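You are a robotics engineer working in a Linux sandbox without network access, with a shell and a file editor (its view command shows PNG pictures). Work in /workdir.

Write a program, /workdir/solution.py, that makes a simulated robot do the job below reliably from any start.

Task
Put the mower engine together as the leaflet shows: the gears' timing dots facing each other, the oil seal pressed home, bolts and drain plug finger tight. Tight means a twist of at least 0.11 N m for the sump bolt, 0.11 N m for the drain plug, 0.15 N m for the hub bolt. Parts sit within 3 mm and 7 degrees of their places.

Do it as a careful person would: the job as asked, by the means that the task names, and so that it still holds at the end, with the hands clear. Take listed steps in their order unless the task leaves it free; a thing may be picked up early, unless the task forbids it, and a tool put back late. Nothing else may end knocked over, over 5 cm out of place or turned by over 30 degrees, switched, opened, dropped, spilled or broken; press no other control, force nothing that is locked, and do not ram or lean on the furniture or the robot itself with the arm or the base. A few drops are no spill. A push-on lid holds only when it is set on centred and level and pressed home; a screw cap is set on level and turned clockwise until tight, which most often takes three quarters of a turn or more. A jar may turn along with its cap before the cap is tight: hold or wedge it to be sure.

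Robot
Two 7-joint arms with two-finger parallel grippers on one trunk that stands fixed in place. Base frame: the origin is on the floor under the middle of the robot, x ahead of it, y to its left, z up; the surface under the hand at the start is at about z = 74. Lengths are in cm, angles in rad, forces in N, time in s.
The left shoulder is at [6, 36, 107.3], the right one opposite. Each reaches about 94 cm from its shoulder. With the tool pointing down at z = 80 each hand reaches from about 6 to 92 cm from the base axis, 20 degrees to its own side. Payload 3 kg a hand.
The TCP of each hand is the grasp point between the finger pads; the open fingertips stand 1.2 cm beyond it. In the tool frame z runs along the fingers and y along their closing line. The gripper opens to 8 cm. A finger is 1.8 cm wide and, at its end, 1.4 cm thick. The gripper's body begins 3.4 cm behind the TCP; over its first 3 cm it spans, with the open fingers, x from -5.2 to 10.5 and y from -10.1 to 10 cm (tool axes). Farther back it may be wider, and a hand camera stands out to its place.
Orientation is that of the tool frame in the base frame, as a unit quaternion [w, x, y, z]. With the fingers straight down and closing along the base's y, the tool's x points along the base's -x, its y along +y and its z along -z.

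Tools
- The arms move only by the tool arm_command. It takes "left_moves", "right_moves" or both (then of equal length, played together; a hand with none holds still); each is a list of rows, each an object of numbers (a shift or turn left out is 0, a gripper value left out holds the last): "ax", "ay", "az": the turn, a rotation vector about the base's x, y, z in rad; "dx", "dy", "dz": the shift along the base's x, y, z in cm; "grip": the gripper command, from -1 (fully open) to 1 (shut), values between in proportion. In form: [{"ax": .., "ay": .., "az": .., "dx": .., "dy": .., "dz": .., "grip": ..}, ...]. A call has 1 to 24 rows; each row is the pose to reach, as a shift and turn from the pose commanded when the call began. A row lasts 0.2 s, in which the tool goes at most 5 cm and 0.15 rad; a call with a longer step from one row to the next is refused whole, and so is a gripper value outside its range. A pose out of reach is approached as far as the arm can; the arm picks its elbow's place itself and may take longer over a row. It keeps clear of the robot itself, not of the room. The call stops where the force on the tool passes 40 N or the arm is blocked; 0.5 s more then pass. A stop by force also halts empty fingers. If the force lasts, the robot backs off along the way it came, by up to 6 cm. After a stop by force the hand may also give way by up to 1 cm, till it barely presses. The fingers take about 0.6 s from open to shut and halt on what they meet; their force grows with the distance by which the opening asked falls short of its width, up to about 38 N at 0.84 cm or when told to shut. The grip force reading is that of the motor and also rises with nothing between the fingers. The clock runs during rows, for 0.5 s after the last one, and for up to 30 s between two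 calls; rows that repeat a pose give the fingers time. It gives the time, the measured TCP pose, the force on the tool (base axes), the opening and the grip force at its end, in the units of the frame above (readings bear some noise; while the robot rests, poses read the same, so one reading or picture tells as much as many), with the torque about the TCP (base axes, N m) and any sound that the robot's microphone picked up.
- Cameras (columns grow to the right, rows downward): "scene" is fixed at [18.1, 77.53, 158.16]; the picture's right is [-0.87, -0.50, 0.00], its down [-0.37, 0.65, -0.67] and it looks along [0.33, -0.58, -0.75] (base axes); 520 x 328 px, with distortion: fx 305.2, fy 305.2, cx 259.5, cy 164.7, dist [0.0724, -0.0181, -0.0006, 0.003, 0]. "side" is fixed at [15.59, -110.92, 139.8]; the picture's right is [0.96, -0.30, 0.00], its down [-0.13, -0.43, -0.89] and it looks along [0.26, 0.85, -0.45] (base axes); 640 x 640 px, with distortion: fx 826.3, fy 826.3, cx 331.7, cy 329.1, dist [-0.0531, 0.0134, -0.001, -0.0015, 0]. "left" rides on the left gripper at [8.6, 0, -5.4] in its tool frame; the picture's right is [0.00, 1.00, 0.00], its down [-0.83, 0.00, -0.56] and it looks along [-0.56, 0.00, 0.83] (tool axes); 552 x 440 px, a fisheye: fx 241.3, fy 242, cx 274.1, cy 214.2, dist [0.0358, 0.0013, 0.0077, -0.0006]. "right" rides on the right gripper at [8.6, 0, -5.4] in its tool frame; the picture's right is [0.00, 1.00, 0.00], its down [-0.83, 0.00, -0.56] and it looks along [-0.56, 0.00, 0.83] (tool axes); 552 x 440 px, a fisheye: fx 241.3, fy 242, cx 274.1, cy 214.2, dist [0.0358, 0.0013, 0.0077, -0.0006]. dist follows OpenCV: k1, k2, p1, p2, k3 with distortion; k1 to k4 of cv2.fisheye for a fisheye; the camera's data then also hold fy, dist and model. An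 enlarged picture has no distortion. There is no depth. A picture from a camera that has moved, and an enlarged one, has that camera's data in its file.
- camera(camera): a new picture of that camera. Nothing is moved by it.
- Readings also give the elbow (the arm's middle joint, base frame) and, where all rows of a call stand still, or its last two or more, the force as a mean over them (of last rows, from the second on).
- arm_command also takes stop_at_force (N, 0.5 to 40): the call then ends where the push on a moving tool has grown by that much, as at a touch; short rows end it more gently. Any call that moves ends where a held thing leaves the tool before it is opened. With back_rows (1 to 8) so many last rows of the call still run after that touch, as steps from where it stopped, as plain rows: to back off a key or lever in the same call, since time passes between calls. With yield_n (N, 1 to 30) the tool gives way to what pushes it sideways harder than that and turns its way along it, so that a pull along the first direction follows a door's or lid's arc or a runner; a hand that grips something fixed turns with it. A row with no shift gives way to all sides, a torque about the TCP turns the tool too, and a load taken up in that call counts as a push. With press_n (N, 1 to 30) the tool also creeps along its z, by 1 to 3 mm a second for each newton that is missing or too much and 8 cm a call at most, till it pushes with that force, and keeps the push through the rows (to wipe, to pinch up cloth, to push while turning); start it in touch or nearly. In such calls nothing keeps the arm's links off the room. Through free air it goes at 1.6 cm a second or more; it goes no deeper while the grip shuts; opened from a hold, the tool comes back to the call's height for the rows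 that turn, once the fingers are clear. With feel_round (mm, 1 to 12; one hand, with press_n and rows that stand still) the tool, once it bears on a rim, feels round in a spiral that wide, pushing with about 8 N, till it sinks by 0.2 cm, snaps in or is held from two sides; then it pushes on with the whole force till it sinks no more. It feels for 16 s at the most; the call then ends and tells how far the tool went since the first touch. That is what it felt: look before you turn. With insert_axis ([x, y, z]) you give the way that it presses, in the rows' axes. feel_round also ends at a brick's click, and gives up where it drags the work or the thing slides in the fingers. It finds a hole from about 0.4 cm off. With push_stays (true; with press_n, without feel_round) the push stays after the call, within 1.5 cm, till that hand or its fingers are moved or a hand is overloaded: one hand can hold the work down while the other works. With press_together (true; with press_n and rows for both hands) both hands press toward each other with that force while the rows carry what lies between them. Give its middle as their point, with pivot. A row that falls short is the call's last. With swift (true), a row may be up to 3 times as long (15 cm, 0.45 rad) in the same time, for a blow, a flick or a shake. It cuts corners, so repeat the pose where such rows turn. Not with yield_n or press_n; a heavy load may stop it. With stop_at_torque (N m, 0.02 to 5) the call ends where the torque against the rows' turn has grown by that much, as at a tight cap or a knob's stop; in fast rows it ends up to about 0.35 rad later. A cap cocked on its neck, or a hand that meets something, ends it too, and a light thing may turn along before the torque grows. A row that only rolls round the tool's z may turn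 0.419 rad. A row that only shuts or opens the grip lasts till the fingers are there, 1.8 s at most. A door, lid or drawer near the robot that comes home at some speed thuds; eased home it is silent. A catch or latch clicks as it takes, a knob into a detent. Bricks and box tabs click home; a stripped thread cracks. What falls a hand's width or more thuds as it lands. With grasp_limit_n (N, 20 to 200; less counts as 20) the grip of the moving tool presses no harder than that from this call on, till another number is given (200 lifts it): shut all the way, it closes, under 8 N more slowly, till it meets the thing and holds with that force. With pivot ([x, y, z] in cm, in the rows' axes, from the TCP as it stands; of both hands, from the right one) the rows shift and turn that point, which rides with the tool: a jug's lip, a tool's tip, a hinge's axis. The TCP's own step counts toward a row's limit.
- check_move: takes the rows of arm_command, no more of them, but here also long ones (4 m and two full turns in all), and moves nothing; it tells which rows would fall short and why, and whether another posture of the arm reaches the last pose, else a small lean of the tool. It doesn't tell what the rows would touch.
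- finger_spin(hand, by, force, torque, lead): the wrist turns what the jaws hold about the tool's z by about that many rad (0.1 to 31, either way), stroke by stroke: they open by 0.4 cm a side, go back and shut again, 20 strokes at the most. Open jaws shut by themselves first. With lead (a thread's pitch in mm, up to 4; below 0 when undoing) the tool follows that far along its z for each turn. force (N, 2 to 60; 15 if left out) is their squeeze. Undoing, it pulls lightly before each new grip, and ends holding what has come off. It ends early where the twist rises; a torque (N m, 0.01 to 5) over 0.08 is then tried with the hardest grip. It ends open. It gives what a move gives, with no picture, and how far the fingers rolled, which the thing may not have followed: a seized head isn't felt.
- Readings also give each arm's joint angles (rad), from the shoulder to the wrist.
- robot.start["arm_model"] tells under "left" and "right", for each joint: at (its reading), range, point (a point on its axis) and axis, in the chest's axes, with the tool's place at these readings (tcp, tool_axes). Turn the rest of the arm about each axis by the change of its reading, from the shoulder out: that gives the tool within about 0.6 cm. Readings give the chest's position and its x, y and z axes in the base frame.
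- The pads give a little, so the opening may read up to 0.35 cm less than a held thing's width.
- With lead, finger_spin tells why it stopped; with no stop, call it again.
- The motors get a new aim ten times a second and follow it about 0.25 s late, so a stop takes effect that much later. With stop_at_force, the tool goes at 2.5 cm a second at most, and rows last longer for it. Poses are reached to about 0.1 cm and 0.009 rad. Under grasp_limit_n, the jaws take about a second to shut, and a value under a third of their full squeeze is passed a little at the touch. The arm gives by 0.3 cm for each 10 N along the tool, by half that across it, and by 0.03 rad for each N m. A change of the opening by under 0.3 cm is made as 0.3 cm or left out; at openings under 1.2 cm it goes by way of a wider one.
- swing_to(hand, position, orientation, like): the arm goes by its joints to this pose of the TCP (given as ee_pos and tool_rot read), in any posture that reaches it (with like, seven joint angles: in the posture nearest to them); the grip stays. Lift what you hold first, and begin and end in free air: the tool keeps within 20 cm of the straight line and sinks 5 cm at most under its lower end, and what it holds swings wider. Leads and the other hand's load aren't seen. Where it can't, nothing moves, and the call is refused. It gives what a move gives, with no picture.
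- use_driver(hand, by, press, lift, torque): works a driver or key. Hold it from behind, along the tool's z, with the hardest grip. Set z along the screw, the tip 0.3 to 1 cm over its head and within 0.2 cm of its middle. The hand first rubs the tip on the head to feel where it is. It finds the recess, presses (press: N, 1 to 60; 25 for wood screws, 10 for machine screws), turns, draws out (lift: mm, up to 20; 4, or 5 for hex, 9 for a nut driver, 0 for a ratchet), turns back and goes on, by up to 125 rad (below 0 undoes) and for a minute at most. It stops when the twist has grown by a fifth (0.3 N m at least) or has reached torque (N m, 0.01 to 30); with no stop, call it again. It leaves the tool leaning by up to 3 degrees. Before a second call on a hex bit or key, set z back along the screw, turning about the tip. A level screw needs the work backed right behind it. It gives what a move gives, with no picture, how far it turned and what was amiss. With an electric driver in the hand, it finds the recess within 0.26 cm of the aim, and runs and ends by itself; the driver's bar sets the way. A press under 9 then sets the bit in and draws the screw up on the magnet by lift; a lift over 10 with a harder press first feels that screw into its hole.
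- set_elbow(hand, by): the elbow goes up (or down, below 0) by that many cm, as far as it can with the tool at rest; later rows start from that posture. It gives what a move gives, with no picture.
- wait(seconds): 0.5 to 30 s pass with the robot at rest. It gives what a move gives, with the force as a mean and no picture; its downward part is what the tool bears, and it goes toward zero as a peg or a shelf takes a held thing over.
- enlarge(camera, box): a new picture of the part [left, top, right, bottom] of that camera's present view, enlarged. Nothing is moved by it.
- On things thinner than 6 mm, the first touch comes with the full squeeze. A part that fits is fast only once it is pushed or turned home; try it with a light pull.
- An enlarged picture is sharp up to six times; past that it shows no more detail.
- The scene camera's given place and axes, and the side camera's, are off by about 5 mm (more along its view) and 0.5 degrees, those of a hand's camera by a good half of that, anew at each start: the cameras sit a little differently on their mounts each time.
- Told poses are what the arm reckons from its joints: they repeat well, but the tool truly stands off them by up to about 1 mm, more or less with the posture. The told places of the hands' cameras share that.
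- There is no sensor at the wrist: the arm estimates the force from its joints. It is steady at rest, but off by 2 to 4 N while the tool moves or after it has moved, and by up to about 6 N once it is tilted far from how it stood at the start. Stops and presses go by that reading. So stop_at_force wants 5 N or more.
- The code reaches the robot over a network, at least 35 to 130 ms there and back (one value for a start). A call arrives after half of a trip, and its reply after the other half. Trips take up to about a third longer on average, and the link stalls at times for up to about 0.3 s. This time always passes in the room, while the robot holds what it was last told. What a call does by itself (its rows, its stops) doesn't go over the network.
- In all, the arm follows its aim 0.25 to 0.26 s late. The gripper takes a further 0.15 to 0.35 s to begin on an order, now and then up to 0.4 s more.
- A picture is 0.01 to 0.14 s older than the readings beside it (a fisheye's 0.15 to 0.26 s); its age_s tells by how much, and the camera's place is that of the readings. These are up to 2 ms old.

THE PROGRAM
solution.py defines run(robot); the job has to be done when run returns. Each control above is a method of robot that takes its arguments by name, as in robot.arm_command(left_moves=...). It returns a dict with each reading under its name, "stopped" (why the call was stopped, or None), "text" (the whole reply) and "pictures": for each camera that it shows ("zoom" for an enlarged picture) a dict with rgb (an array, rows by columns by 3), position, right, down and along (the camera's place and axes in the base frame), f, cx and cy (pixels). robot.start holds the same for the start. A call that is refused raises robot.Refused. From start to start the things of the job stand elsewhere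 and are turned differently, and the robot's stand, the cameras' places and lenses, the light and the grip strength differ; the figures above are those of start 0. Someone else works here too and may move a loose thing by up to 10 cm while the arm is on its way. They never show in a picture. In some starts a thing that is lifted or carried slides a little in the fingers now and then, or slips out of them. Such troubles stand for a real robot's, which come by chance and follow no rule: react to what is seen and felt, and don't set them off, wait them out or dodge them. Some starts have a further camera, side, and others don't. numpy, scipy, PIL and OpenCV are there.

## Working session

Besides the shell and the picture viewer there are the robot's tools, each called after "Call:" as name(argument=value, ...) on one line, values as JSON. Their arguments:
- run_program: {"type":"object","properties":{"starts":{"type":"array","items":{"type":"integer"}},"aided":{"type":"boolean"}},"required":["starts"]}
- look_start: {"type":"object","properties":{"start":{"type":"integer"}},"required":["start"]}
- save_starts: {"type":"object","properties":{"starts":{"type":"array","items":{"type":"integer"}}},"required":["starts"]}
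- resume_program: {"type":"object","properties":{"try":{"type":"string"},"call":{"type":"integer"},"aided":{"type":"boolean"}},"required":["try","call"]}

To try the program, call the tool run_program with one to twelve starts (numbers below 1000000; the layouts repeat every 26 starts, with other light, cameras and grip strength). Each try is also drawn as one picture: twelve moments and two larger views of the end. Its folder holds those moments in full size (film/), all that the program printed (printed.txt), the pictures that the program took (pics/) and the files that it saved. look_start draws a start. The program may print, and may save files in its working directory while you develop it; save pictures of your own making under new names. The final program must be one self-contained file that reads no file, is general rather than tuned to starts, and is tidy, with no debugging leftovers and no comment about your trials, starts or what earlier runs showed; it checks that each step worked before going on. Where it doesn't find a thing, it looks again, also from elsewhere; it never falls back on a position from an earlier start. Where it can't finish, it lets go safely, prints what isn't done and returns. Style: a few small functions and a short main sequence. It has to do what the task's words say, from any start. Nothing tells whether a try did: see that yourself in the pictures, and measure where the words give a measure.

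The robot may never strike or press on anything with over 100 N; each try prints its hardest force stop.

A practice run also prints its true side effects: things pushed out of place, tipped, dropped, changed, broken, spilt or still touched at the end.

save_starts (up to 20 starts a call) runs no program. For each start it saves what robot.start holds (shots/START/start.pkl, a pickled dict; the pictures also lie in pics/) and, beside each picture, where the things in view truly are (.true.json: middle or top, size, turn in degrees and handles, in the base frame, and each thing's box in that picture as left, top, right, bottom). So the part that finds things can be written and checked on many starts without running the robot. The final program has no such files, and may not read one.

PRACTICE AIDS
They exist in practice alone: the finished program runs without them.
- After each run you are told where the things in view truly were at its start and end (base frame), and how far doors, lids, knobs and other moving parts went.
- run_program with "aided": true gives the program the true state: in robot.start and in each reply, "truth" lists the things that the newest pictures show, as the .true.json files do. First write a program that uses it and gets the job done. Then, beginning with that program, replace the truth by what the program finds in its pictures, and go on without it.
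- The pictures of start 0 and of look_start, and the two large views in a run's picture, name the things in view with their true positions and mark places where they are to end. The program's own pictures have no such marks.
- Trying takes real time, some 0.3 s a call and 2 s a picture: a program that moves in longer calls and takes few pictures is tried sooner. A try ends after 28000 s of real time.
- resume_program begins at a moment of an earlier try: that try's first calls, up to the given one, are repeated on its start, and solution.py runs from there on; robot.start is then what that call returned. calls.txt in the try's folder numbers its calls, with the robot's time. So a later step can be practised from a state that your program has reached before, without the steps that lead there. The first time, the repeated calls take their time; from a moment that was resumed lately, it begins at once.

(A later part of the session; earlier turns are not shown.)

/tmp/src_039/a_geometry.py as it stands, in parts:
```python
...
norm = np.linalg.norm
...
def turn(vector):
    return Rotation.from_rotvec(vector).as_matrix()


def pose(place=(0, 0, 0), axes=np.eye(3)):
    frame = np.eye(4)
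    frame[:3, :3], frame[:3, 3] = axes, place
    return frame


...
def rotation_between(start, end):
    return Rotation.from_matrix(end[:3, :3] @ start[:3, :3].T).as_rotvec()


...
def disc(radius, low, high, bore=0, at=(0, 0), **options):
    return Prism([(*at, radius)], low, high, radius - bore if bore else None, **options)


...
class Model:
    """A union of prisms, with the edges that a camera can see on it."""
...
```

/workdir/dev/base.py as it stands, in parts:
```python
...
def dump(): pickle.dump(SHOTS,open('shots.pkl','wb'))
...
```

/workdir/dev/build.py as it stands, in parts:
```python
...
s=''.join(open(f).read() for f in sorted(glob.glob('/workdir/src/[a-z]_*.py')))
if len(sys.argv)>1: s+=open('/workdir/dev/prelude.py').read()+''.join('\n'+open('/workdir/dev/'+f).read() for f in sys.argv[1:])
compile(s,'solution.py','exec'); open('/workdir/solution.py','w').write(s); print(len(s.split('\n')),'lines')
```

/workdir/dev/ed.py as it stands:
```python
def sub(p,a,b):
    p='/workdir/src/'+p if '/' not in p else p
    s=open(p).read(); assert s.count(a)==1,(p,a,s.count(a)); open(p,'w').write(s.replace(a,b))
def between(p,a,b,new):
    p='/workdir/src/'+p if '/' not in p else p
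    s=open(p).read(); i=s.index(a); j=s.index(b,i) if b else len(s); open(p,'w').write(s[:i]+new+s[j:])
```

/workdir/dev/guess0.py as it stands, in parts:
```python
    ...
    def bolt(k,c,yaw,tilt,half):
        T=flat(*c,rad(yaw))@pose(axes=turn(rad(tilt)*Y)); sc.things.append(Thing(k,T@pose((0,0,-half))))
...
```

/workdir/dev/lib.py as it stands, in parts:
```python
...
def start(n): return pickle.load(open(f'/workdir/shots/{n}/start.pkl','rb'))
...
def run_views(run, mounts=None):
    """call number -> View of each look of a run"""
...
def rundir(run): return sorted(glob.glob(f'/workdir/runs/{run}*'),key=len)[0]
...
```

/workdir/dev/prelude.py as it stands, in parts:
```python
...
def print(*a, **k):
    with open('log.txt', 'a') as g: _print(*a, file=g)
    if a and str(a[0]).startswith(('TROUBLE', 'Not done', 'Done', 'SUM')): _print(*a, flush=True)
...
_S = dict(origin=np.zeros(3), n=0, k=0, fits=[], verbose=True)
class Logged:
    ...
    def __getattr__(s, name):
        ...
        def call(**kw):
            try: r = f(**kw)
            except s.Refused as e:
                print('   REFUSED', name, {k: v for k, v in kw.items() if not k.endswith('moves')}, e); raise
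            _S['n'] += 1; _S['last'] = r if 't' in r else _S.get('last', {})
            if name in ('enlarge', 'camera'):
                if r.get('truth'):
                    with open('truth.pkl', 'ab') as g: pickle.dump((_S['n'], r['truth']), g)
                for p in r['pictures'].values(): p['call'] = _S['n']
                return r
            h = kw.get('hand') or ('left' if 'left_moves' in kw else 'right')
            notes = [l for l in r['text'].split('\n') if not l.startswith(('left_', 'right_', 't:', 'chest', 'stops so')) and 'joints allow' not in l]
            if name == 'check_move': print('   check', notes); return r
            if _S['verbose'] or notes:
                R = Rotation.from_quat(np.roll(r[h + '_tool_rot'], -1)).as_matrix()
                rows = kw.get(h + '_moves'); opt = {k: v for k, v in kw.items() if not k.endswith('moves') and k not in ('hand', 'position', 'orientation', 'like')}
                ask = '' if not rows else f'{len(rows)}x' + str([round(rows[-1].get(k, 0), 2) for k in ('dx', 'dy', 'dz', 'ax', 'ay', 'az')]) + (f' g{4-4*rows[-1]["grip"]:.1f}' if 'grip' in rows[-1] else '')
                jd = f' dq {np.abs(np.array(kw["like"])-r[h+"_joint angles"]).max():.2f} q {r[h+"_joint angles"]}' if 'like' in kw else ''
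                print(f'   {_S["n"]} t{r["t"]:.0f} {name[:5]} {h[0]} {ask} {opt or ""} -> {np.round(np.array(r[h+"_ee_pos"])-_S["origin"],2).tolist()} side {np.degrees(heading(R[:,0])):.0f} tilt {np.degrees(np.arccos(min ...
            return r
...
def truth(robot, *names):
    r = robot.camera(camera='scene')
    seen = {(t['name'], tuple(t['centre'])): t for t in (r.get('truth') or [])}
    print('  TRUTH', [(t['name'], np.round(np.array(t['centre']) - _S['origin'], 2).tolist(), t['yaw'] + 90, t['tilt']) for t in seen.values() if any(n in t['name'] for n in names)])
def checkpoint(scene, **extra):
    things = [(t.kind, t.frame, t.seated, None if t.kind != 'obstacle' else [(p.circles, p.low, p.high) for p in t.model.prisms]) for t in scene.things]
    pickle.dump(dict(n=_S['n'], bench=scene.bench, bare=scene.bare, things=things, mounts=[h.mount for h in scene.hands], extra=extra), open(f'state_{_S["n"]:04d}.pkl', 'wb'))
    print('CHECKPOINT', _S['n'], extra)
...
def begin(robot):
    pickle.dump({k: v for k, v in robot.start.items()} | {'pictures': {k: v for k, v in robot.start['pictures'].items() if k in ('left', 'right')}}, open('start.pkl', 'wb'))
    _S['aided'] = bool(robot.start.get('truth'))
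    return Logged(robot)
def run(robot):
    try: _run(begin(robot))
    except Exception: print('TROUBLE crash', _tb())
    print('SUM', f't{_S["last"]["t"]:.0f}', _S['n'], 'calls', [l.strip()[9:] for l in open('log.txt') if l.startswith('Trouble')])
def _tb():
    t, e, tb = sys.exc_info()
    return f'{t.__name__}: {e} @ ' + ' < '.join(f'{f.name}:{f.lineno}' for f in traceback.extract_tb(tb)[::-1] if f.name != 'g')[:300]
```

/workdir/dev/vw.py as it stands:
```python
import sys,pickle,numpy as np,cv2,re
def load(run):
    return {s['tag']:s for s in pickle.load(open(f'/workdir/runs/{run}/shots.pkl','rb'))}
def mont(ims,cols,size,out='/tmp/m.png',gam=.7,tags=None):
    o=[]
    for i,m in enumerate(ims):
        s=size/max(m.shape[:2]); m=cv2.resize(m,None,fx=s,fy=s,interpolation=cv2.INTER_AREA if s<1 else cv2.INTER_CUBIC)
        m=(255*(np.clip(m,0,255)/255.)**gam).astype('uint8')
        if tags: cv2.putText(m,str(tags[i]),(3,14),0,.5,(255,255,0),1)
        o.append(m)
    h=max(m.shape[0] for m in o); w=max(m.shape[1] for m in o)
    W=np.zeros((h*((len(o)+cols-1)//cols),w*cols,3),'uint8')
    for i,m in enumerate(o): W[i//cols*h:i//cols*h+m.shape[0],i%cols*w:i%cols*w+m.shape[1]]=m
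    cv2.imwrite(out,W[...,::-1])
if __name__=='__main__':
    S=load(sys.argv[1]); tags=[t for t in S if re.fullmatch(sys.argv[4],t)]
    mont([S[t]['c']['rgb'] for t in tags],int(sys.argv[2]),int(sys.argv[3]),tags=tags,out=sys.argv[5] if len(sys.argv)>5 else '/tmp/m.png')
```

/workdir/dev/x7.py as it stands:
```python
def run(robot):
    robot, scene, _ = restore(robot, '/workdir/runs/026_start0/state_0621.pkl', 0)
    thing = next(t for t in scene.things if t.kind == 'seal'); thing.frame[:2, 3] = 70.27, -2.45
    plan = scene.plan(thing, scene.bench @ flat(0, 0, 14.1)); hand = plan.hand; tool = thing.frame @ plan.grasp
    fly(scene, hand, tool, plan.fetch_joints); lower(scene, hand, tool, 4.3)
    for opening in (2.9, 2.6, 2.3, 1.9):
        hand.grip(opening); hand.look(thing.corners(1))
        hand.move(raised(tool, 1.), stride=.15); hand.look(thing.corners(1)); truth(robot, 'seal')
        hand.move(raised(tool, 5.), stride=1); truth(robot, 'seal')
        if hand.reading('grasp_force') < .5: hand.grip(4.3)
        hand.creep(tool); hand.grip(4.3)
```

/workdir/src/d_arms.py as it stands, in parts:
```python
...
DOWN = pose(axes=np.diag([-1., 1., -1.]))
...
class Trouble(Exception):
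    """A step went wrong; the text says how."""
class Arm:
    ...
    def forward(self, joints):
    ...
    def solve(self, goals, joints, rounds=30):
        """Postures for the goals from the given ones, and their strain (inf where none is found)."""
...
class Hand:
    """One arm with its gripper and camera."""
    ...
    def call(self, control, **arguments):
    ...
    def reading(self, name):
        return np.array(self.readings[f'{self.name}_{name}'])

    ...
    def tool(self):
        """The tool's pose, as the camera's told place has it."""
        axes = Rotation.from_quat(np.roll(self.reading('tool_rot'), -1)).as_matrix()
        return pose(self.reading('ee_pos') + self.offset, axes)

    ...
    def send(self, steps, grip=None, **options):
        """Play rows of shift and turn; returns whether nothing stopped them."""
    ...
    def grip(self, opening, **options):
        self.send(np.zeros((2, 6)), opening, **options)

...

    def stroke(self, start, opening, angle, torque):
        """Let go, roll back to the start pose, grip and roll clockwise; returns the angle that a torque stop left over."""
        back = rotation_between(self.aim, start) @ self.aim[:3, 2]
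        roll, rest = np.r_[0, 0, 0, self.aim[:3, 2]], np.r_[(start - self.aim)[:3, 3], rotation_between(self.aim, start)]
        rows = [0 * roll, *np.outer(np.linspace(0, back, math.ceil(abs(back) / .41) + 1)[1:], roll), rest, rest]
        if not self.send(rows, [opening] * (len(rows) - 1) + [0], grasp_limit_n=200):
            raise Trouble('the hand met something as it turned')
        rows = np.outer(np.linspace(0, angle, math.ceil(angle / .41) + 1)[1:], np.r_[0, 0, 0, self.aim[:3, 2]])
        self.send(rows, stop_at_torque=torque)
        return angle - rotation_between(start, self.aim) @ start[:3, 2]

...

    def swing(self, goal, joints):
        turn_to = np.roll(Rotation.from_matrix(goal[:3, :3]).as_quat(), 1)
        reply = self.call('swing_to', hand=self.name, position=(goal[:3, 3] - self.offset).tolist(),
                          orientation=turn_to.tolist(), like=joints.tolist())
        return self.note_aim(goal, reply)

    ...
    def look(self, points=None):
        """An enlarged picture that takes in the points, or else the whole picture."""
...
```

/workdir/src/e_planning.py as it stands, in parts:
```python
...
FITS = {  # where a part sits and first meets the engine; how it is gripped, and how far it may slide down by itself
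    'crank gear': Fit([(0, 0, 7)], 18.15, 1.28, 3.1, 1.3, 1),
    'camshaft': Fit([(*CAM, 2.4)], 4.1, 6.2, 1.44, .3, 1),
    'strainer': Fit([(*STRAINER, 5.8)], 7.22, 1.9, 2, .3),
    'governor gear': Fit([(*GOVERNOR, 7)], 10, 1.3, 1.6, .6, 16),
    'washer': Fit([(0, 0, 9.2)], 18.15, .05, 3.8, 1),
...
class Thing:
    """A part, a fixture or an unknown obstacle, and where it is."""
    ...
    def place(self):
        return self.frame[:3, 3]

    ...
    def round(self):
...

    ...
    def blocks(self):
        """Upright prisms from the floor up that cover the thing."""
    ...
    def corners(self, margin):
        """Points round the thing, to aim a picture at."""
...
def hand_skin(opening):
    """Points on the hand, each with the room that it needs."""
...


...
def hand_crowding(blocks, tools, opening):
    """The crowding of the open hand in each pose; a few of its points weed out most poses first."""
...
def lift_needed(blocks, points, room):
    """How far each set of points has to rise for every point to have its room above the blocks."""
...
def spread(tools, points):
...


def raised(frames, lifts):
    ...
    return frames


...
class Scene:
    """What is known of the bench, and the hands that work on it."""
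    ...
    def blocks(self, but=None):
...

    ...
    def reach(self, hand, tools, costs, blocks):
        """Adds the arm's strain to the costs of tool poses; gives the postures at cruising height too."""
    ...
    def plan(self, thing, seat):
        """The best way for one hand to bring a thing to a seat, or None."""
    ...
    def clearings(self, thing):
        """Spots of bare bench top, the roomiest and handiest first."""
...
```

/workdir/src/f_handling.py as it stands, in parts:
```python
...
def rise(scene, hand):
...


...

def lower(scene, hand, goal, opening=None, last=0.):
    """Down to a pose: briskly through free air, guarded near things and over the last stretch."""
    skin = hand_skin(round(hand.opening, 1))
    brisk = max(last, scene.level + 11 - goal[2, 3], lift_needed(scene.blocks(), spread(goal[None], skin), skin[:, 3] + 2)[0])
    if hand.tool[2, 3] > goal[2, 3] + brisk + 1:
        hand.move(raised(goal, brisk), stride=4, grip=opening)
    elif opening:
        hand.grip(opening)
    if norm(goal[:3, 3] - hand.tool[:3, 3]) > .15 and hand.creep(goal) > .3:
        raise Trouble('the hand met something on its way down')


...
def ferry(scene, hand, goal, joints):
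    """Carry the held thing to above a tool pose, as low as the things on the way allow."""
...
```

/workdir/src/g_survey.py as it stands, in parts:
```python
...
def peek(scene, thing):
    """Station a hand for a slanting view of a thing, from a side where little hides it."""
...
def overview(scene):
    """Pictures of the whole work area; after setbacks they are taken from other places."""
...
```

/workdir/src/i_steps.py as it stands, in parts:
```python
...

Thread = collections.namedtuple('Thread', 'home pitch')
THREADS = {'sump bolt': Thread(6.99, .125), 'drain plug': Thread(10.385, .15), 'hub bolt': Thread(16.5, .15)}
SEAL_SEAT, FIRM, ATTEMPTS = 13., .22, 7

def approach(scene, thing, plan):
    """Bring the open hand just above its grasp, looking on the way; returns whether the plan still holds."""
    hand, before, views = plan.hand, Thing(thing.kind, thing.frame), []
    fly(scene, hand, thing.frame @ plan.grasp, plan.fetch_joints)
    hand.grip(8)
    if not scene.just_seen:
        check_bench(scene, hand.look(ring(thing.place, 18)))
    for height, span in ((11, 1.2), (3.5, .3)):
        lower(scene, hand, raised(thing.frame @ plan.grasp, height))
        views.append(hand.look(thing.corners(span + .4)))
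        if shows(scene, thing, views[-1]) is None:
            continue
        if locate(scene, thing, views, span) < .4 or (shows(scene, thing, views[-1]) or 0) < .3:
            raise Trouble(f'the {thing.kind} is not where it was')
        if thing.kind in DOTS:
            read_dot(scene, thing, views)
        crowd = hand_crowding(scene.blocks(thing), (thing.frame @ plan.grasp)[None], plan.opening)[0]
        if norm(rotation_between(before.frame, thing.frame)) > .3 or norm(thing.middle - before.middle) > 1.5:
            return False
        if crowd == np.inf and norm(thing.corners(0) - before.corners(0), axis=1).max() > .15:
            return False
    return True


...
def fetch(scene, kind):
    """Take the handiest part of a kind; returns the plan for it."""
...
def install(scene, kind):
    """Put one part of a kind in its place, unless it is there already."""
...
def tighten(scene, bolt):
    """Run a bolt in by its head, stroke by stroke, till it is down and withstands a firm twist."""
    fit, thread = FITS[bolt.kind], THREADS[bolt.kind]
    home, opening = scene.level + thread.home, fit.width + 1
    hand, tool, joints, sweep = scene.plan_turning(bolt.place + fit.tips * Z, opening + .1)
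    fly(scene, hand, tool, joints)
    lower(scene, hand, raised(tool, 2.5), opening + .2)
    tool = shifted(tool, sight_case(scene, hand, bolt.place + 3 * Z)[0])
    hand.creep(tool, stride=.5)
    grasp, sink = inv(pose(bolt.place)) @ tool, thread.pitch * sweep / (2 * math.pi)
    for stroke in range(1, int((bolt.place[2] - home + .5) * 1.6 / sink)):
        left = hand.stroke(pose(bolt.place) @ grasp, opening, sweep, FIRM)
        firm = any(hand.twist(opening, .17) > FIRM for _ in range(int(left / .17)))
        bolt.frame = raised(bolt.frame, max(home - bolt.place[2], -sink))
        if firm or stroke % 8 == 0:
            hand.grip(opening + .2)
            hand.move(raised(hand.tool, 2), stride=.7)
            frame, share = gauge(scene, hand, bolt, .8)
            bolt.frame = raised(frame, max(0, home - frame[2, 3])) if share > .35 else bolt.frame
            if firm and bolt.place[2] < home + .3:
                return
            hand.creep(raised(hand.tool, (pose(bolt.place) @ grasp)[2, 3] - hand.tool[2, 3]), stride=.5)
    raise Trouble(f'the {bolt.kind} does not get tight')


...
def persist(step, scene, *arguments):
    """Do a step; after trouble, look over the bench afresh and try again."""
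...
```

```bash
cd /workdir && cat > /tmp/e1.py <<'EOF'
from ed import *
between('d_arms.py', "    def stroke(self", "    def swing(self", '''    def stroke(self, start, opening, angle, **options):
        """Let go, roll back to the start pose, grip and roll clockwise; returns the angle that it got round."""
        back = rotation_between(self.aim, start) @ self.aim[:3, 2]
        roll, rest = np.r_[0, 0, 0, self.aim[:3, 2]], np.r_[(start - self.aim)[:3, 3], rotation_between(self.aim, start)]
        rows = [0 * roll, *np.outer(np.linspace(0, back, math.ceil(abs(back) / .41) + 1)[1:], roll), rest, rest]
        if not self.send(rows, [opening] * (len(rows) - 1) + [0], grasp_limit_n=200):
            raise Trouble('the hand met something as it turned')
        rows = np.outer(np.linspace(0, angle, math.ceil(angle / .41) + 1)[1:], np.r_[0, 0, 0, self.aim[:3, 2]])
        self.send(rows, **options)
        return rotation_between(start, self.aim) @ start[:3, 2]

    def twist(self, opening, back):
        """Roll back open, grip, roll a little clockwise, hold and let go; returns the torque that the thing withstood."""
        angles = np.r_[0, -back, -back, -back, .07 - back, [.14 - back] * 3]
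        self.send(np.outer(angles, np.r_[0, 0, 0, self.aim[:3, 2]]), [opening] * 3 + [0] * 5)
        held = self.reading('ft_torque')
        self.grip(opening)
        return (self.reading('ft_torque') - held) @ self.aim[:3, 2]

''')
sub('i_steps.py', """Thread = collections.namedtuple('Thread', 'home pitch')
THREADS = {'sump bolt': Thread(6.99, .125), 'drain plug': Thread(10.385, .15), 'hub bolt': Thread(16.5, .15)}
SEAL_SEAT, FIRM, ATTEMPTS = 13., .22, 7""", """Thread = collections.namedtuple('Thread', 'home pitch tight')
THREADS = {'sump bolt': Thread(6.99, .125, .11), 'drain plug': Thread(10.385, .15, .11), 'hub bolt': Thread(16.5, .15, .15)}
SEAL_SEAT, ATTEMPTS = 13., 7""")
sub('i_steps.py', """        left = hand.stroke(pose(bolt.place) @ grasp, opening, sweep, FIRM)
        firm = any(hand.twist(opening, .17) > FIRM for _ in range(int(left / .17)))
        bolt.frame = raised(bolt.frame, max(home - bolt.place[2], -sink))
""", """        guard = {'stop_at_torque': .2} if bolt.place[2] < home + .2 else {}
        angle = hand.stroke(pose(bolt.place) @ grasp, opening, sweep, **guard)
        firm = angle < sweep - .05 and any(hand.twist(opening, back) > thread.tight + .04 for back in (min(angle, .3), 0, 0))
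        bolt.frame = raised(bolt.frame, max(home - bolt.place[2], -sink * angle / sweep))
""")
sub('i_steps.py', """        lower(scene, hand, raised(thing.frame @ plan.grasp, height))
        views""", """        tool = thing.frame @ plan.grasp
        lower(scene, hand, raised(tool, max(height, headroom(scene, hand, tool, .4))))
        views""")
sub('f_handling.py', '''    """Down to a pose: briskly through free air, guarded near things and over the last stretch."""
    skin = hand_skin(round(hand.opening, 1))
    brisk = max(last, scene.level + 11 - goal[2, 3], lift_needed(scene.blocks(), spread(goal[None], skin), skin[:, 3] + 2)[0])
''', '''    """Down to a pose: briskly through free air, guarded near things and over the last stretch."""
    brisk = max(last, scene.level + 11 - goal[2, 3], headroom(scene, hand, goal, 2))
''')
sub('f_handling.py', '''def lower(scene''', '''def headroom(scene, hand, tool, room):
    """How far above a pose the hand has to be to have that much room all round."""
    skin = hand_skin(round(hand.opening, 1))
    return lift_needed(scene.blocks(), spread(tool[None], skin), skin[:, 3] + room)[0]


def lower(scene''')
sub('/workdir/dev/prelude.py', "            try: r = f(**kw)\n", "            w0 = time.time()\n            try: r = f(**kw)\n")
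sub('/workdir/dev/prelude.py', "{jd}', *[n[:260]", "{jd} w{time.time()-w0:.0f}', *[n[:260]")
sub('/workdir/dev/prelude.py', "_S['n'], 'calls',", "_S['n'], 'calls', f'cpu {time.process_time():.0f}',")
EOF
dev/r /tmp/e1.py; cat dev/build.py; python3 - <<'EOF'
import pickle
f=open('/workdir/runs/043_start12/truth.pkl','rb'); L=[]
try:
    while True: L.append(pickle.load(f))
except EOFError: pass
print(len(L)); 
for n,t in L[-6:]: print(n,[x['name'] for x in t])
print(L[-1][1][0])
EOF
```

```text
"""build.py [experiment.py ...]: solution.py = src (+ prelude + experiment files)"""
import sys,glob
s=''.join(open(f).read() for f in sorted(glob.glob('/workdir/src/[a-z]_*.py')))
if len(sys.argv)>1: s+=open('/workdir/dev/prelude.py').read()+''.join('\n'+open('/workdir/dev/'+f).read() for f in sys.argv[1:])
compile(s,'solution.py','exec'); open('/workdir/solution.py','w').write(s); print(len(s.split('\n')),'lines')
137
445 ['crank gear', 'camshaft', 'governor gear', 'governor spool', 'oil strainer', 'thrust washer', 'dowel pin', 'dowel pin', 'sump gasket', 'sump cover', 'drive pulley', 'drive hub', 'oil seal', 'sump bolt', 'sump bolt', 'sump bolt']
449 ['crank gear', 'camshaft', 'governor gear', 'governor spool', 'oil strainer', 'thrust washer', 'dowel pin', 'dowel pin', 'sump gasket', 'sump cover', 'drive pulley', 'drive hub', 'oil seal', 'sump bolt', 'sump bolt', 'sump bolt']
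454 ['crank gear', 'camshaft', 'governor gear', 'governor spool', 'oil strainer', 'thrust washer', 'dowel pin', 'dowel pin', 'sump gasket', 'sump cover', 'drive pulley', 'drive hub', 'oil seal', 'sump bolt', 'sump bolt', 'sump bolt']
459 ['crank gear', 'camshaft', 'governor gear', 'governor spool', 'oil strainer', 'thrust washer', 'dowel pin', 'dowel pin', 'sump gasket', 'sump cover', 'drive pulley', 'drive hub', 'oil seal', 'sump bolt', 'sump bolt', 'sump bolt']
463 ['crank gear', 'camshaft', 'governor gear', 'governor spool', 'oil strainer', 'thrust washer', 'dowel pin', 'dowel pin', 'sump gasket', 'sump cover', 'drive pulley', 'drive hub', 'oil seal', 'sump bolt', 'sump bolt', 'sump bolt']
468 ['crank gear', 'camshaft', 'governor gear', 'governor spool', 'oil strainer', 'thrust washer', 'dowel pin', 'dowel pin', 'sump gasket', 'sump cover', 'drive pulley', 'drive hub', 'oil seal', 'sump bolt', 'sump bolt', 'sump bolt']
{'name': 'crank gear', 'centre': [63.0, 2.8, 82.1], 'size': [4.0, 3.9, 2.2], 'yaw': -90.0, 'tilt': 0, 'foot_top_z': [81.0, 83.2]}
```

```bash
cd /workdir && cat > dev/d1.py <<'EOF'
ATTEMPTS = 2
NAMES = {'spool': 'governor spool', 'strainer': 'oil strainer', 'washer': 'thrust washer', 'dowel': 'dowel pin', 'gasket': 'sump gasket', 'cover': 'sump cover', 'pulley': 'drive pulley', 'hub': 'drive hub', 'seal': 'oil seal'}
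def things_now(robot, kind):
    return [t for t in robot.camera(camera='scene').get('truth') or [] if t['name'] == NAMES.get(kind, kind)]
def run(robot):
    robot = begin(robot); readings = dict(robot.start); rng = np.random.default_rng(int(abs(robot.start['left_ee_pos'][0]) * 100) + int(time.time()))
    scene = Scene([Hand(robot, name, readings) for name in ('left', 'right')])
    persist(set_up, scene); drops = []
    for kind in ['crank gear', 'camshaft', 'strainer', 'governor gear', 'washer', 'spool', 'dowel', 'dowel', 'gasket', 'cover', 'sump bolt', 'sump bolt', 'drain plug', 'seal', 'pulley', 'hub', 'hub bolt']:
        try:
            scene.task = kind
            if kind == 'cover' and rng.random() < .6:
                install(scene, kind); continue
            before = things_now(robot, kind)
            plan = fetch(scene, kind); hand = plan.hand; thing = hand.load
            goal = raised(plan.seat @ hand.grasp, max(0, scene.level + FITS[kind].mouth - plan.seat[2, 3]) + .8)
            natural = rng.random() < .5 or kind in ('cover', 'gasket')
            if natural:
                share = rng.uniform(.15, .9)
                joints = hand.reading('joint angles') * (1 - share) + share * hand.arm.solve(goal[None], plan.seat_joints[None])[0][0]
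                tool = hand.arm.forward(joints[None])[0][0]; tool[2, 3] = hand.tool[2, 3] + 5
            else:
                spots = scene.clearings(thing); spot = spots[rng.integers(len(spots))]
                tools = np.array([pose(spot + rng.uniform(10, 18) * Z, turn(rng.uniform(-3.14, 3.14) * Z) @ turn(rng.uniform(-.5, 1.1) * Y) @ turn(rng.uniform(-.5, .5) * X)) @ DOWN for _ in range(8)])
                costs, js = scene.reach(hand, tools, hand_crowding(scene.blocks(), tools, 8), scene.blocks())
                k = np.flatnonzero(costs < 6)[0] if (costs < 6).any() else costs.argmin(); tool = tools[k]; joints = hand.arm.solve(tool[None], js[k][None])[0][0]
            ferry(scene, hand, tool, joints)
            at = hand.tool[:3, 3].copy(); hand.grip(8); hand.load = None
            hand.call('wait', seconds=2.); rise(scene, hand)
            after = things_now(robot, kind)
            moved = [t for t in after if all(norm(np.array(t['centre']) - b['centre']) > .5 for b in before)]
            where = np.array(moved[0]['centre']) if moved else np.r_[at[:2], scene.level + 1]
            print('SUM drop', kind, 'nat' if natural else 'tilt', np.round(at - _S['origin']), '->', moved and (np.round(where - _S['origin'], 1), moved[0]['tilt']))
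            thing.frame = pose(where - thing.model.height / 2 * Z); calls = []
            if where[2] > scene.level - 1:
                for _ in range(3):
                    scene.setbacks = 6 * bool(calls)
                    with contextlib.suppress(Trouble):
                        peek(scene, thing).look(thing.corners(3)); calls.append(_S['n'])
                scene.setbacks = 0
                r = max(thing.model.radius, thing.model.height / 2)
                scene.things.append(Thing('obstacle', pose(where), Model([disc(r, -min(r, 3), min(r, 3), seen='')])))
            drops.append(dict(kind=kind, at=at, truth=moved and moved[0], calls=calls)); pickle.dump(drops, open('drops.pkl', 'wb'))
            checkpoint(scene, after='drop')
        except Exception:
            print('TROUBLE', kind, _tb())
            for hand in scene.hands:
                hand.grip(8); hand.load = None; rise(scene, hand)
        if kind in ('spool', 'cover', 'hub bolt'):
            n0 = _S['n']; overview(scene); print('OVERVIEW', n0, _S['n']); checkpoint(scene, after='overview', since=n0)
    print('SUM', _S['n'], f'cpu {time.process_time():.0f}')
EOF
python3 dev/build.py d1.py
```

```text
2081 lines
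```

Call:
run_program(starts=[1,3,4,6,7,8], aided=true)

```text
start 1: the program ran to its end; ended at 1109 s after 663 calls; force stops 0; side effects: none; picture: runs/044_start1/film.png
truly, at the start (base frame, cm): crank gear middle [79.4, 26.9, 75.1], turned 50.0 degrees; camshaft middle [66.0, 34.8, 78.0], turned -52.0 degrees; governor gear middle [49.5, 0.9, 75.1], turned 108.0 degrees; governor spool middle [66.7, -7.6, 74.7], turned -45.0 degrees; oil strainer middle [74.0, -20.1, 75.5], turned 140.0 degrees; thrust washer middle [39.5, -38.5, 75.5], turned -90.0 degrees; dowel pin middle [41.4, -13.2, 75.2], turned 121.0 degrees; dowel pin middle [64.3, -62.5, 75.2], turned 97.0 degrees; sump gasket middle [61.1, -43.8, 75.3], turned -90.0 degrees; sump cover middle [47.7, 18.8, 76.6], turned 68.0 degrees; drive pulley middle [75.8, 14.9, 74.9], turned 33.0 degrees; drive hub middle [65.2, 5.6, 75.6], turned 88.0 degrees; oil seal middle [73.2, -14.1, 74.4], turned -114.0 degrees; sump bolt middle [39.8, -22.8, 74.7], turned -154.0 degrees; sump bolt middle [46.2, -59.6, 74.6], turned -152.0 degrees; sump bolt middle [54.8, -56.3, 74.6], turned -49.0 degrees
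truly, at the end (base frame, cm): crank gear middle [44.4, 2.5, 75.1], turned 2.0 degrees; camshaft middle [55.8, 4.9, 76.8], turned 123.0 degrees; governor gear middle [56.1, -12.9, 78.2], turned -53.0 degrees; governor spool middle [74.0, 31.0, 74.7], turned -57.0 degrees; oil strainer middle [72.5, 19.8, 75.0], turned -43.0 degrees; thrust washer middle [49.8, -33.7, 74.1], turned -174.0 degrees; dowel pin middle [47.1, 1.0, 74.5], turned -86.0 degrees; dowel pin middle [59.8, -19.5, 81.7], turned 90.0 degrees; sump gasket middle [57.1, -28.8, 81.7], turned -101.0 degrees; sump cover middle [51.4, -14.8, 84.8], turned -90.0 degrees; drive pulley middle [81.1, 25.4, 74.9], turned 74.0 degrees; drive hub middle [68.5, -1.6, 75.6], turned 167.0 degrees; oil seal middle [73.2, -14.1, 74.4], turned -114.0 degrees; sump bolt middle [39.8, -22.8, 74.7], turned -154.0 degrees; sump bolt middle [42.0, 30.3, 74.7], turned -107.0 degrees; sump bolt middle [74.6, -55.5, 74.7], turned 26.0 degrees
SUM drop crank gear tilt [-12.  20.  16.] -> (array([-8.6, 19.7,  1.1]), 0)
SUM drop camshaft tilt [ 4. 22. 14.] -> (array([ 2.8, 22.1,  2.8]), 55)
TROUBLE strainer Trouble: swing_to was refused: it found no way there; nothing moved @ call:611 < swing:695 < ferry:1233 < run:2056
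SUM drop governor gear nat [-5.  6. 17.] -> (array([3.1, 4.3, 4.2]), 90)
SUM drop washer nat [ -3. -15.  22.] -> (array([ -3.2, -16.5,   0.1]), 0)
SUM drop spool tilt [ 6. 48. 16.] -> (array([21. , 48.2,  0.7]), 180)
SUM drop dowel nat [ 9. -2. 12.] -> (array([ 6.7, -2.7,  7.7]), 90)
SUM drop dowel nat [-4.  9. 15.] -> (array([-5.9, 18.2,  0.5]), 90)
SUM drop gasket nat [12. -9. 13.] -> (array([  4.2, -10.9,   5.3]), 28)
SUM drop sump bolt tilt [-12.  30.  24.] -> (array([-11. ,  47.5,   0.7]), 83)
SUM drop sump bolt tilt [ 20. -40.  13.] -> (array([ 21.6, -38.3,   0.7]), 83)
SUM drop drain plug tilt [ 2. 42. 16.] -> []
TROUBLE seal Trouble: no hand gets at the seal @ make_way:1689 < fetch:1705 < run:2044
SUM drop pulley tilt [28. 40. 15.] -> (array([28.1, 42.6,  0.9]), 0)
SUM drop hub nat [ 9. 13.  9.] -> (array([15.5, 15.6,  1.6]), 180)
SUM drop hub bolt nat [ -1. -36.   9.] -> []
SUM 661 cpu 125

start 3: the program ran to its end; ended at 1032 s after 626 calls; force stops 0; side effects: none; picture: runs/044_start3/film.png
truly, at the start (base frame, cm): crank gear middle [80.4, 20.2, 75.1], turned -5.0 degrees; camshaft middle [75.0, 50.4, 78.0], turned 93.0 degrees; governor gear middle [73.8, 22.2, 75.1], turned -147.0 degrees; governor spool middle [41.7, 33.7, 74.7], turned 100.0 degrees; oil strainer middle [55.5, -2.5, 75.5], turned 83.0 degrees; thrust washer middle [44.5, -3.5, 75.5], turned -90.0 degrees; dowel pin middle [40.0, -6.6, 75.2], turned 166.0 degrees; dowel pin middle [52.1, -27.8, 75.2], turned 109.0 degrees; sump gasket middle [66.1, -8.8, 75.3], turned -90.0 degrees; sump cover middle [49.8, 53.9, 76.6], turned -91.0 degrees; drive pulley middle [86.9, 59.3, 74.9], turned 107.0 degrees; drive hub middle [61.0, 33.9, 75.6], turned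 -29.0 degrees; oil seal middle [44.9, -21.1, 74.4], turned -169.0 degrees; sump bolt middle [52.9, 5.4, 74.6], turned -51.0 degrees; sump bolt middle [42.6, 17.1, 74.6], turned -154.0 degrees; sump bolt middle [47.8, 6.7, 74.7], turned 119.0 degrees
truly, at the end (base frame, cm): crank gear middle [71.3, 34.5, 75.1], turned 125.0 degrees; camshaft middle [88.9, 45.4, 77.6], turned 95.0 degrees; governor gear middle [65.9, -6.2, 75.3], turned -36.0 degrees; governor spool middle [41.7, 33.7, 74.7], turned 100.0 degrees; oil strainer middle [55.5, -2.5, 75.5], turned 83.0 degrees; thrust washer middle [51.6, 41.6, 74.1], turned -109.0 degrees; dowel pin middle [54.6, 24.8, 76.9], turned 153.0 degrees; dowel pin middle [51.4, 41.5, 74.5], turned -139.0 degrees; sump gasket middle [63.0, 3.2, 82.1], turned -78.0 degrees; sump cover middle [56.4, 20.2, 84.7], turned -90.0 degrees; drive pulley middle [72.1, 26.9, 74.9], turned -174.0 degrees; drive hub middle [59.2, 42.6, 75.6], turned -29.0 degrees; oil seal middle [61.9, 60.5, 74.4], turned 140.0 degrees; sump bolt middle [52.9, 5.4, 74.7], turned -50.0 degrees; sump bolt middle [53.3, 35.6, 74.7], turned 138.0 degrees; sump bolt middle [77.3, 29.5, 74.7], turned -70.0 degrees
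SUM drop crank gear nat [ 3.  1. 23.] -> (array([13.3, 16.6,  1.1]), 0)
SUM drop camshaft tilt [10. 44. 15.] -> (array([30.9, 27.5,  3.6]), 146)
TROUBLE strainer Trouble: the strainer is not where it was @ approach:1626 < fetch:1701 < run:2044
TROUBLE governor gear Trouble: swing_to was refused: it found no way there; nothing moved @ call:611 < swing:695 < ferry:1233 < run:2056
SUM drop washer tilt [-8. 20. 15.] -> (array([-6.5, 23.6,  0.1]), 0)
TROUBLE spool Trouble: the spool is not in sight @ fetch:1697 < run:2044
SUM drop dowel tilt [-10.  18.  22.] -> (array([-6.6, 23.6,  0.5]), 90)
SUM drop dowel nat [-2.  2. 23.] -> (array([-3.4,  6.9,  2.9]), 90)
SUM drop gasket nat [ 12. -15.  11.] -> (array([  5.2, -13.8,   4.6]), 24)
SUM drop sump bolt nat [ 0. -1. 22.] -> (array([19.3, 11.6,  0.7]), 83)
TROUBLE sump bolt Trouble: swing_to was refused: it found no way there; nothing moved @ call:611 < swing:695 < ferry:1233 < run:2056
SUM drop drain plug nat [ -0. -28.  11.] -> []
SUM drop seal tilt [ 6. 42. 15.] -> (array([ 3.9, 42.6,  0.4]), 0)
SUM drop pulley nat [13. 10. 11.] -> (array([14.1,  9. ,  0.9]), 0)
TROUBLE hub Trouble: the fingers missed the hub @ pick:1646 < fetch:1702 < run:2044
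TROUBLE hub bolt Trouble: no hand gets at the hub bolt @ make_way:1689 < fetch:1705 < run:2044
SUM 624 cpu 136

start 4: the program ran to its end; ended at 976 s after 577 calls; force stops 0; side effects: en spool on the floor; en strainer on the floor; picture: runs/044_start4/film.png
truly, at the start (base frame, cm): crank gear middle [51.7, 44.7, 75.1], turned 78.0 degrees; camshaft middle [72.6, 33.1, 78.0], turned -28.0 degrees; governor gear middle [33.3, 17.6, 75.1], turned 79.0 degrees; governor spool middle [40.0, 9.3, 74.7], turned -10.0 degrees; oil strainer middle [28.6, -17.6, 75.5], turned 60.0 degrees; thrust washer middle [29.5, -28.5, 75.5], turned -90.0 degrees; dowel pin middle [33.7, -18.7, 75.2], turned 170.0 degrees; dowel pin middle [37.3, -15.5, 75.8], turned -116.0 degrees; sump gasket middle [51.1, -33.8, 75.3], turned -90.0 degrees; sump cover middle [34.3, 31.9, 76.6], turned -8.0 degrees; drive pulley middle [64.6, 20.1, 74.9], turned 157.0 degrees; drive hub middle [30.4, 2.2, 75.6], turned -145.0 degrees; oil seal middle [58.9, -20.6, 74.4], turned 91.0 degrees; sump bolt middle [34.4, -24.1, 74.6], turned -105.0 degrees; sump bolt middle [32.6, -46.5, 74.6], turned -157.0 degrees; sump bolt middle [52.9, -16.7, 74.6], turned 108.0 degrees
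truly, at the end (base frame, cm): crank gear middle [61.5, 43.9, 75.1], turned 132.0 degrees; camshaft middle [69.4, 31.1, 76.8], turned -38.0 degrees; governor gear middle [36.8, 9.0, 75.1], turned 16.0 degrees; governor spool middle [35.6, 124.9, 0.8], turned -97.0 degrees; oil strainer middle [-21.3, -36.3, 1.0], turned -63.0 degrees; thrust washer middle [68.2, 10.4, 75.6], turned 177.0 degrees; dowel pin middle [59.8, 15.8, 74.5], turned -144.0 degrees; dowel pin middle [32.0, 13.8, 74.5], turned -166.0 degrees; sump gasket middle [43.6, -20.2, 82.1], turned -72.0 degrees; sump cover middle [41.4, -4.8, 84.7], turned -90.0 degrees; drive pulley middle [64.9, 20.3, 74.9], turned 161.0 degrees; drive hub middle [61.4, 18.1, 76.1], turned 129.0 degrees; oil seal middle [52.8, 33.3, 74.4], turned 28.0 degrees; sump bolt middle [34.4, -24.1, 74.7], turned -105.0 degrees; sump bolt middle [49.4, -45.2, 74.7], turned 101.0 degrees; sump bolt middle [52.9, -16.7, 74.7], turned 108.0 degrees
SUM drop crank gear tilt [16. 50. 10.] -> (array([18.4, 51.1,  1.1]), 0)
TROUBLE camshaft Trouble: the fingers missed the camshaft @ pick:1646 < fetch:1702 < run:2044
TROUBLE strainer Trouble: the strainer slipped out @ ferry:1234 < set_down:1662 < make_way:1687 < fetch:1705 < run:2044
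SUM drop governor gear nat [-6. 16.  8.] -> (array([-6.3, 16.2,  1.1]), 0)
SUM drop washer tilt [16. 14. 23.] -> (array([25.1, 17.6,  1.6]), 55)
SUM drop spool tilt [-12.  24.  14.] -> (array([ -7.5, 132.1, -73.2]), 106)
SUM drop dowel tilt [-12.  24.  20.] -> (array([-11.1,  21. ,   0.5]), 90)
SUM drop dowel tilt [16. 14. 23.] -> (array([15.4, 14.1,  0.5]), 90)
SUM drop gasket nat [12. -8. 21.] -> (array([  0.5, -12.2,   5.1]), 29)
TROUBLE sump bolt Trouble: the sump bolt slipped out @ ferry:1234 < set_down:1662 < make_way:1687 < fetch:1705 < run:2044
TROUBLE sump bolt Trouble: no hand gets at the sump bolt @ make_way:1689 < fetch:1705 < run:2044
SUM drop drain plug nat [ -2. -32.  11.] -> []
SUM drop seal tilt [10. 42. 19.] -> (array([ 9.7, 40.5,  0.4]), 0)
TROUBLE pulley Trouble: the camshaft has been moved @ check_bench:1602 < approach:1618 < fetch:1701 < run:2044
SUM drop hub nat [ 0.  1. 24.] -> (array([18.3, 25.3,  2.1]), 68)
TROUBLE hub bolt Trouble: the hub bolt has been moved @ check_bench:1602 < approach:1618 < fetch:1701 < run:2044
SUM 577 cpu 130

start 6: the program ran to its end; ended at 1059 s after 652 calls; force stops 0; side effects: en bolt2 on the floor; picture: runs/044_start6/film.png
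truly, at the start (base frame, cm): crank gear middle [93.9, 34.1, 75.1], turned -169.0 degrees; camshaft middle [71.6, 6.9, 78.0], turned 161.0 degrees; governor gear middle [54.9, -10.5, 75.1], turned -61.0 degrees; governor spool middle [86.5, 40.4, 74.7], turned -158.0 degrees; oil strainer middle [82.4, -18.3, 75.5], turned 106.0 degrees; thrust washer middle [54.5, -28.5, 75.5], turned -90.0 degrees; dowel pin middle [54.3, 1.2, 75.2], turned -65.0 degrees; dowel pin middle [66.4, -41.7, 75.2], turned 8.0 degrees; sump gasket middle [76.1, -33.8, 75.3], turned -90.0 degrees; sump cover middle [58.3, 30.8, 76.6], turned -125.0 degrees; drive pulley middle [90.1, 22.9, 74.9], turned 144.0 degrees; drive hub middle [78.9, 32.0, 75.6], turned 159.0 degrees; oil seal middle [74.8, -45.9, 74.4], turned -57.0 degrees; sump bolt middle [67.3, -50.6, 74.6], turned -126.0 degrees; sump bolt middle [57.9, -39.9, 74.6], turned -178.0 degrees; sump bolt middle [53.1, -15.2, 74.6], turned 74.0 degrees
truly, at the end (base frame, cm): 
SUM drop crank gear tilt [-12.  20.  15.] -> (array([-4.2, 12.1,  1.7]), 180)
TROUBLE camshaft Trouble: swing_to was refused: it found no way there; nothing moved @ call:611 < swing:695 < ferry:1233 < run:2056
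TROUBLE strainer Trouble: swing_to was refused: it found no way there; nothing moved @ call:611 < swing:695 < ferry:1233 < run:2056
SUM drop governor gear nat [-7.  1. 14.] -> (array([-3. ,  5.7,  4.1]), 27)
SUM drop washer tilt [-12.  20.  20.] -> (array([-11.8,   9.7,   0.5]), 170)
SUM drop spool nat [ 7. 16.  8.] -> (array([ 5.4, 10.9,  1.3]), 0)
TROUBLE dowel Trouble: swing_to was refused: it found no way there; nothing moved @ call:611 < swing:695 < ferry:1233 < run:2056
SUM drop dowel nat [-10.  19.   9.] -> (array([-9.8, 18.6,  1.2]), 0)
SUM drop gasket nat [ 11. -10.  12.] -> (array([  3.3, -10.9,   5.4]), 26)
SUM drop sump bolt nat [-12.  -6.  15.] -> (array([  2.9,  -8.6, -73.3]), 83)
SUM drop sump bolt nat [-3. -1. 23.] -> (array([ -4.5, -18.2,   0.7]), 84)
SUM drop drain plug tilt [-12.  46.  23.] -> []
SUM drop seal nat [  6. -14.  12.] -> (array([  4.7, -14.4,   0.4]), 180)
SUM drop pulley tilt [24. 38. 17.] -> []
SUM drop hub tilt [18. 50. 15.] -> []
TROUBLE hub bolt Trouble: no hand gets at the hub bolt @ make_way:1689 < fetch:1705 < run:2044
SUM 649 cpu 125

start 7: the program ran to its end; ended at 1206 s after 639 calls; force stops 0; side effects: en governor on the floor; wh lever was pushed out of place; picture: runs/044_start7/film.png
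truly, at the start (base frame, cm): crank gear middle [69.2, 42.7, 75.1], turned -166.0 degrees; camshaft middle [70.2, 8.3, 78.0], turned 116.0 degrees; governor gear middle [53.0, 4.8, 75.1], turned -78.0 degrees; governor spool middle [82.4, 2.2, 74.7], turned 71.0 degrees; oil strainer middle [50.1, -53.2, 75.5], turned 59.0 degrees; thrust washer middle [54.5, -28.5, 75.5], turned -90.0 degrees; dowel pin middle [67.7, -14.0, 75.8], turned -24.0 degrees; dowel pin middle [53.9, -21.3, 75.2], turned -16.0 degrees; sump gasket middle [76.1, -33.8, 75.3], turned -90.0 degrees; sump cover middle [64.2, 26.0, 76.6], turned 86.0 degrees; drive pulley middle [91.2, 27.5, 74.9], turned 114.0 degrees; drive hub middle [81.3, 8.0, 75.6], turned 175.0 degrees; oil seal middle [83.9, -20.5, 74.4], turned -171.0 degrees; sump bolt middle [53.9, -3.1, 74.7], turned -112.0 degrees; sump bolt middle [86.3, -27.4, 74.7], turned 136.0 degrees; sump bolt middle [55.5, -13.2, 74.6], turned -119.0 degrees
truly, at the end (base frame, cm): crank gear middle [65.1, 60.3, 76.0], turned -150.0 degrees; camshaft middle [80.2, 39.0, 76.8], turned -89.0 degrees; governor gear middle [46.5, 22.4, 1.1], turned -165.0 degrees; governor spool middle [58.4, 39.8, 74.8], turned 118.0 degrees; oil strainer middle [55.6, -51.5, 75.5], turned 57.0 degrees; thrust washer middle [62.4, 55.1, 74.1], turned 172.0 degrees; dowel pin middle [67.7, -14.0, 75.8], turned -24.0 degrees; dowel pin middle [65.1, 7.6, 74.5], turned 58.0 degrees; sump gasket middle [72.7, -20.4, 79.0], turned -78.0 degrees; sump cover middle [57.6, 24.6, 76.6], turned 85.0 degrees; drive pulley middle [80.7, 3.4, 74.9], turned 96.0 degrees; drive hub middle [68.7, -0.3, 79.5], turned 129.0 degrees; oil seal middle [83.9, -20.5,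 74.4], turned -171.0 degrees; sump bolt middle [49.4, -2.2, 74.6], turned -116.0 degrees; sump bolt middle [86.3, -27.5, 74.7], turned -168.0 degrees; sump bolt middle [54.7, 9.5, 74.7], turned -79.0 degrees
SUM drop crank gear nat [ 3. 43.  9.] -> (array([-7.6, 64.7,  2. ]), 90)
SUM drop camshaft tilt [-12.  50.  15.] -> (array([12.2, 46.3,  2.8]), 55)
TROUBLE strainer Trouble: the strainer is not where it was @ approach:1626 < fetch:1701 < run:2044
SUM drop governor gear tilt [-12.  20.  13.] -> (array([-21.5,  29.7, -72.9]), 0)
SUM drop washer tilt [-12.  50.  23.] -> (array([-5.6, 62.4,  0.1]), 180)
TROUBLE spool Trouble: the spool slipped out @ ferry:1234 < set_down:1662 < make_way:1687 < fetch:1705 < run:2044
SUM drop dowel tilt [-8. 18. 17.] -> (array([-2.9, 14.9,  0.5]), 90)
SUM drop dowel tilt [-12.  50.  17.] -> []
SUM drop gasket nat [ 12. -11.  11.] -> (array([  4.7, -11.7,   5.2]), 25)
TROUBLE cover Trouble: the cover slipped out @ ferry:1234 < insert:1714 < install:1801 < run:2042
SUM drop sump bolt nat [-9.  7. 12.] -> (array([-18.6,   5.1,   0.6]), 82)
TROUBLE sump bolt Trouble: the fingers did not get down round the sump bolt @ pick:1642 < fetch:1702 < run:2044
SUM drop drain plug nat [ -1. -21.  13.] -> []
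TROUBLE seal Trouble: no hand gets at the seal @ make_way:1689 < fetch:1705 < run:2044
SUM drop pulley nat [13. 11.  9.] -> (array([12.7, 10.7,  0.9]), 0)
SUM drop hub nat [ 2.  3. 23.] -> (array([0.7, 7. , 5.5]), 118)
TROUBLE hub bolt Trouble: no hand gets at the hub bolt @ make_way:1689 < fetch:1705 < run:2044
SUM 639 cpu 300

start 8: the program ran to its end; ended at 750 s after 443 calls; force stops 0; side effects: none; picture: runs/044_start8/film.png
truly, at the start (base frame, cm): crank gear middle [75.9, 34.8, 75.1], turned 110.0 degrees; camshaft middle [67.2, 48.7, 78.0], turned 44.0 degrees; governor gear middle [70.8, -9.5, 75.1], turned -179.0 degrees; governor spool middle [50.2, 15.7, 74.7], turned 139.0 degrees; oil strainer middle [53.3, -18.1, 75.5], turned -119.0 degrees; thrust washer middle [44.5, -23.5, 75.5], turned -90.0 degrees; dowel pin middle [42.9, 7.7, 75.2], turned -79.0 degrees; dowel pin middle [45.3, -42.2, 75.2], turned -15.0 degrees; sump gasket middle [66.1, -28.8, 75.3], turned -90.0 degrees; sump cover middle [49.6, 29.6, 76.6], turned -81.0 degrees; drive pulley middle [74.2, 14.4, 74.9], turned -166.0 degrees; drive hub middle [64.6, 18.9, 75.6], turned 38.0 degrees; oil seal middle [72.8, 1.7, 74.4], turned -101.0 degrees; sump bolt middle [58.6, -45.0, 74.6], turned -18.0 degrees; sump bolt middle [51.7, -43.8, 74.6], turned -99.0 degrees; sump bolt middle [42.5, -12.7, 74.6], turned -170.0 degrees
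truly, at the end (base frame, cm): 
SUM drop crank gear tilt [24. 42. 18.] -> (array([27.8, 39.3,  2.1]), 90)
SUM drop camshaft tilt [-12.  50.  13.] -> (array([-6.6, 44.3,  2.9]), 55)
SUM drop strainer nat [ 2. -2. 23.] -> (array([20.9,  9.5,  1.1]), 90)
TROUBLE governor gear Trouble: swing_to was refused: it found no way there; nothing moved @ call:611 < swing:695 < ferry:1233 < run:2056
SUM drop washer nat [-3. -7. 22.] -> []
TROUBLE spool Trouble: the spool has been moved @ check_bench:1602 < approach:1618 < fetch:1701 < run:2044
TROUBLE dowel Trouble: the spool has been moved @ check_bench:1602 < approach:1618 < fetch:1701 < run:2044
TROUBLE dowel Trouble: the spool has been moved @ check_bench:1602 < approach:1618 < fetch:1701 < run:2044
SUM drop gasket nat [10. -5. 21.] -> []
TROUBLE cover Trouble: the spool has been moved @ check_bench:1602 < approach:1618 < fetch:1701 < install:1799 < run:2042
TROUBLE sump bolt Trouble: the dowel has been moved @ check_bench:1602 < approach:1618 < fetch:1701 < run:2044
TROUBLE sump bolt Trouble: the dowel has been moved @ check_bench:1602 < approach:1618 < fetch:1701 < run:2044
TROUBLE drain plug Trouble: swing_to was refused: it found no way there; nothing moved @ call:611 < swing:695 < ferry:1233 < run:2056
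TROUBLE seal Trouble: no hand gets at the seal @ make_way:1689 < fetch:1705 < run:2044
SUM drop pulley tilt [32. 30. 16.] -> []
TROUBLE hub Trouble: the spool has been moved @ check_bench:1602 < approach:1618 < fetch:1701 < run:2044
TROUBLE hub bolt Trouble: no hand gets at the hub bolt @ make_way:1689 < fetch:1705 < run:2044
SUM 441 cpu 135
```

```bash
cd /workdir && cat > dev/dm.py <<'EOF'
from lib import *
ims=[]
want=sys.argv[1].split(',')
for s in (1,3,4,6,7,8):
    run=f'044_start{s}'; V=run_views(run)
    for d in pickle.load(open(rundir(run)+'/drops.pkl','rb')):
        if d['kind'] in want and d['calls'] and d['truth'] and d['truth']['tilt']>5:
            im=V[d['calls'][0]].rgb; h=im.shape[0]; im=cv2.resize(im[h//6:h-h//6,h//6:h-h//6],(250,250),interpolation=cv2.INTER_AREA)
            im=np.ascontiguousarray((255*(im/255.)**.7).astype('u1'))
            cv2.putText(im,f"{s} {d['kind']} {d['truth']['tilt']}",(3,14),0,.5,(255,255,0),1); ims.append(im)
n=6; ims+=[0*ims[0]]*(-len(ims)%n)
cv2.imwrite('/tmp/m.png',np.concatenate([np.concatenate(ims[i:i+n],1) for i in range(0,len(ims),n)])[...,::-1]); print(len(ims))
EOF
dev/r dev/dm.py "crank gear,camshaft,strainer,governor gear,washer,spool,gasket,seal,hub,pulley"
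```

```text
24
```

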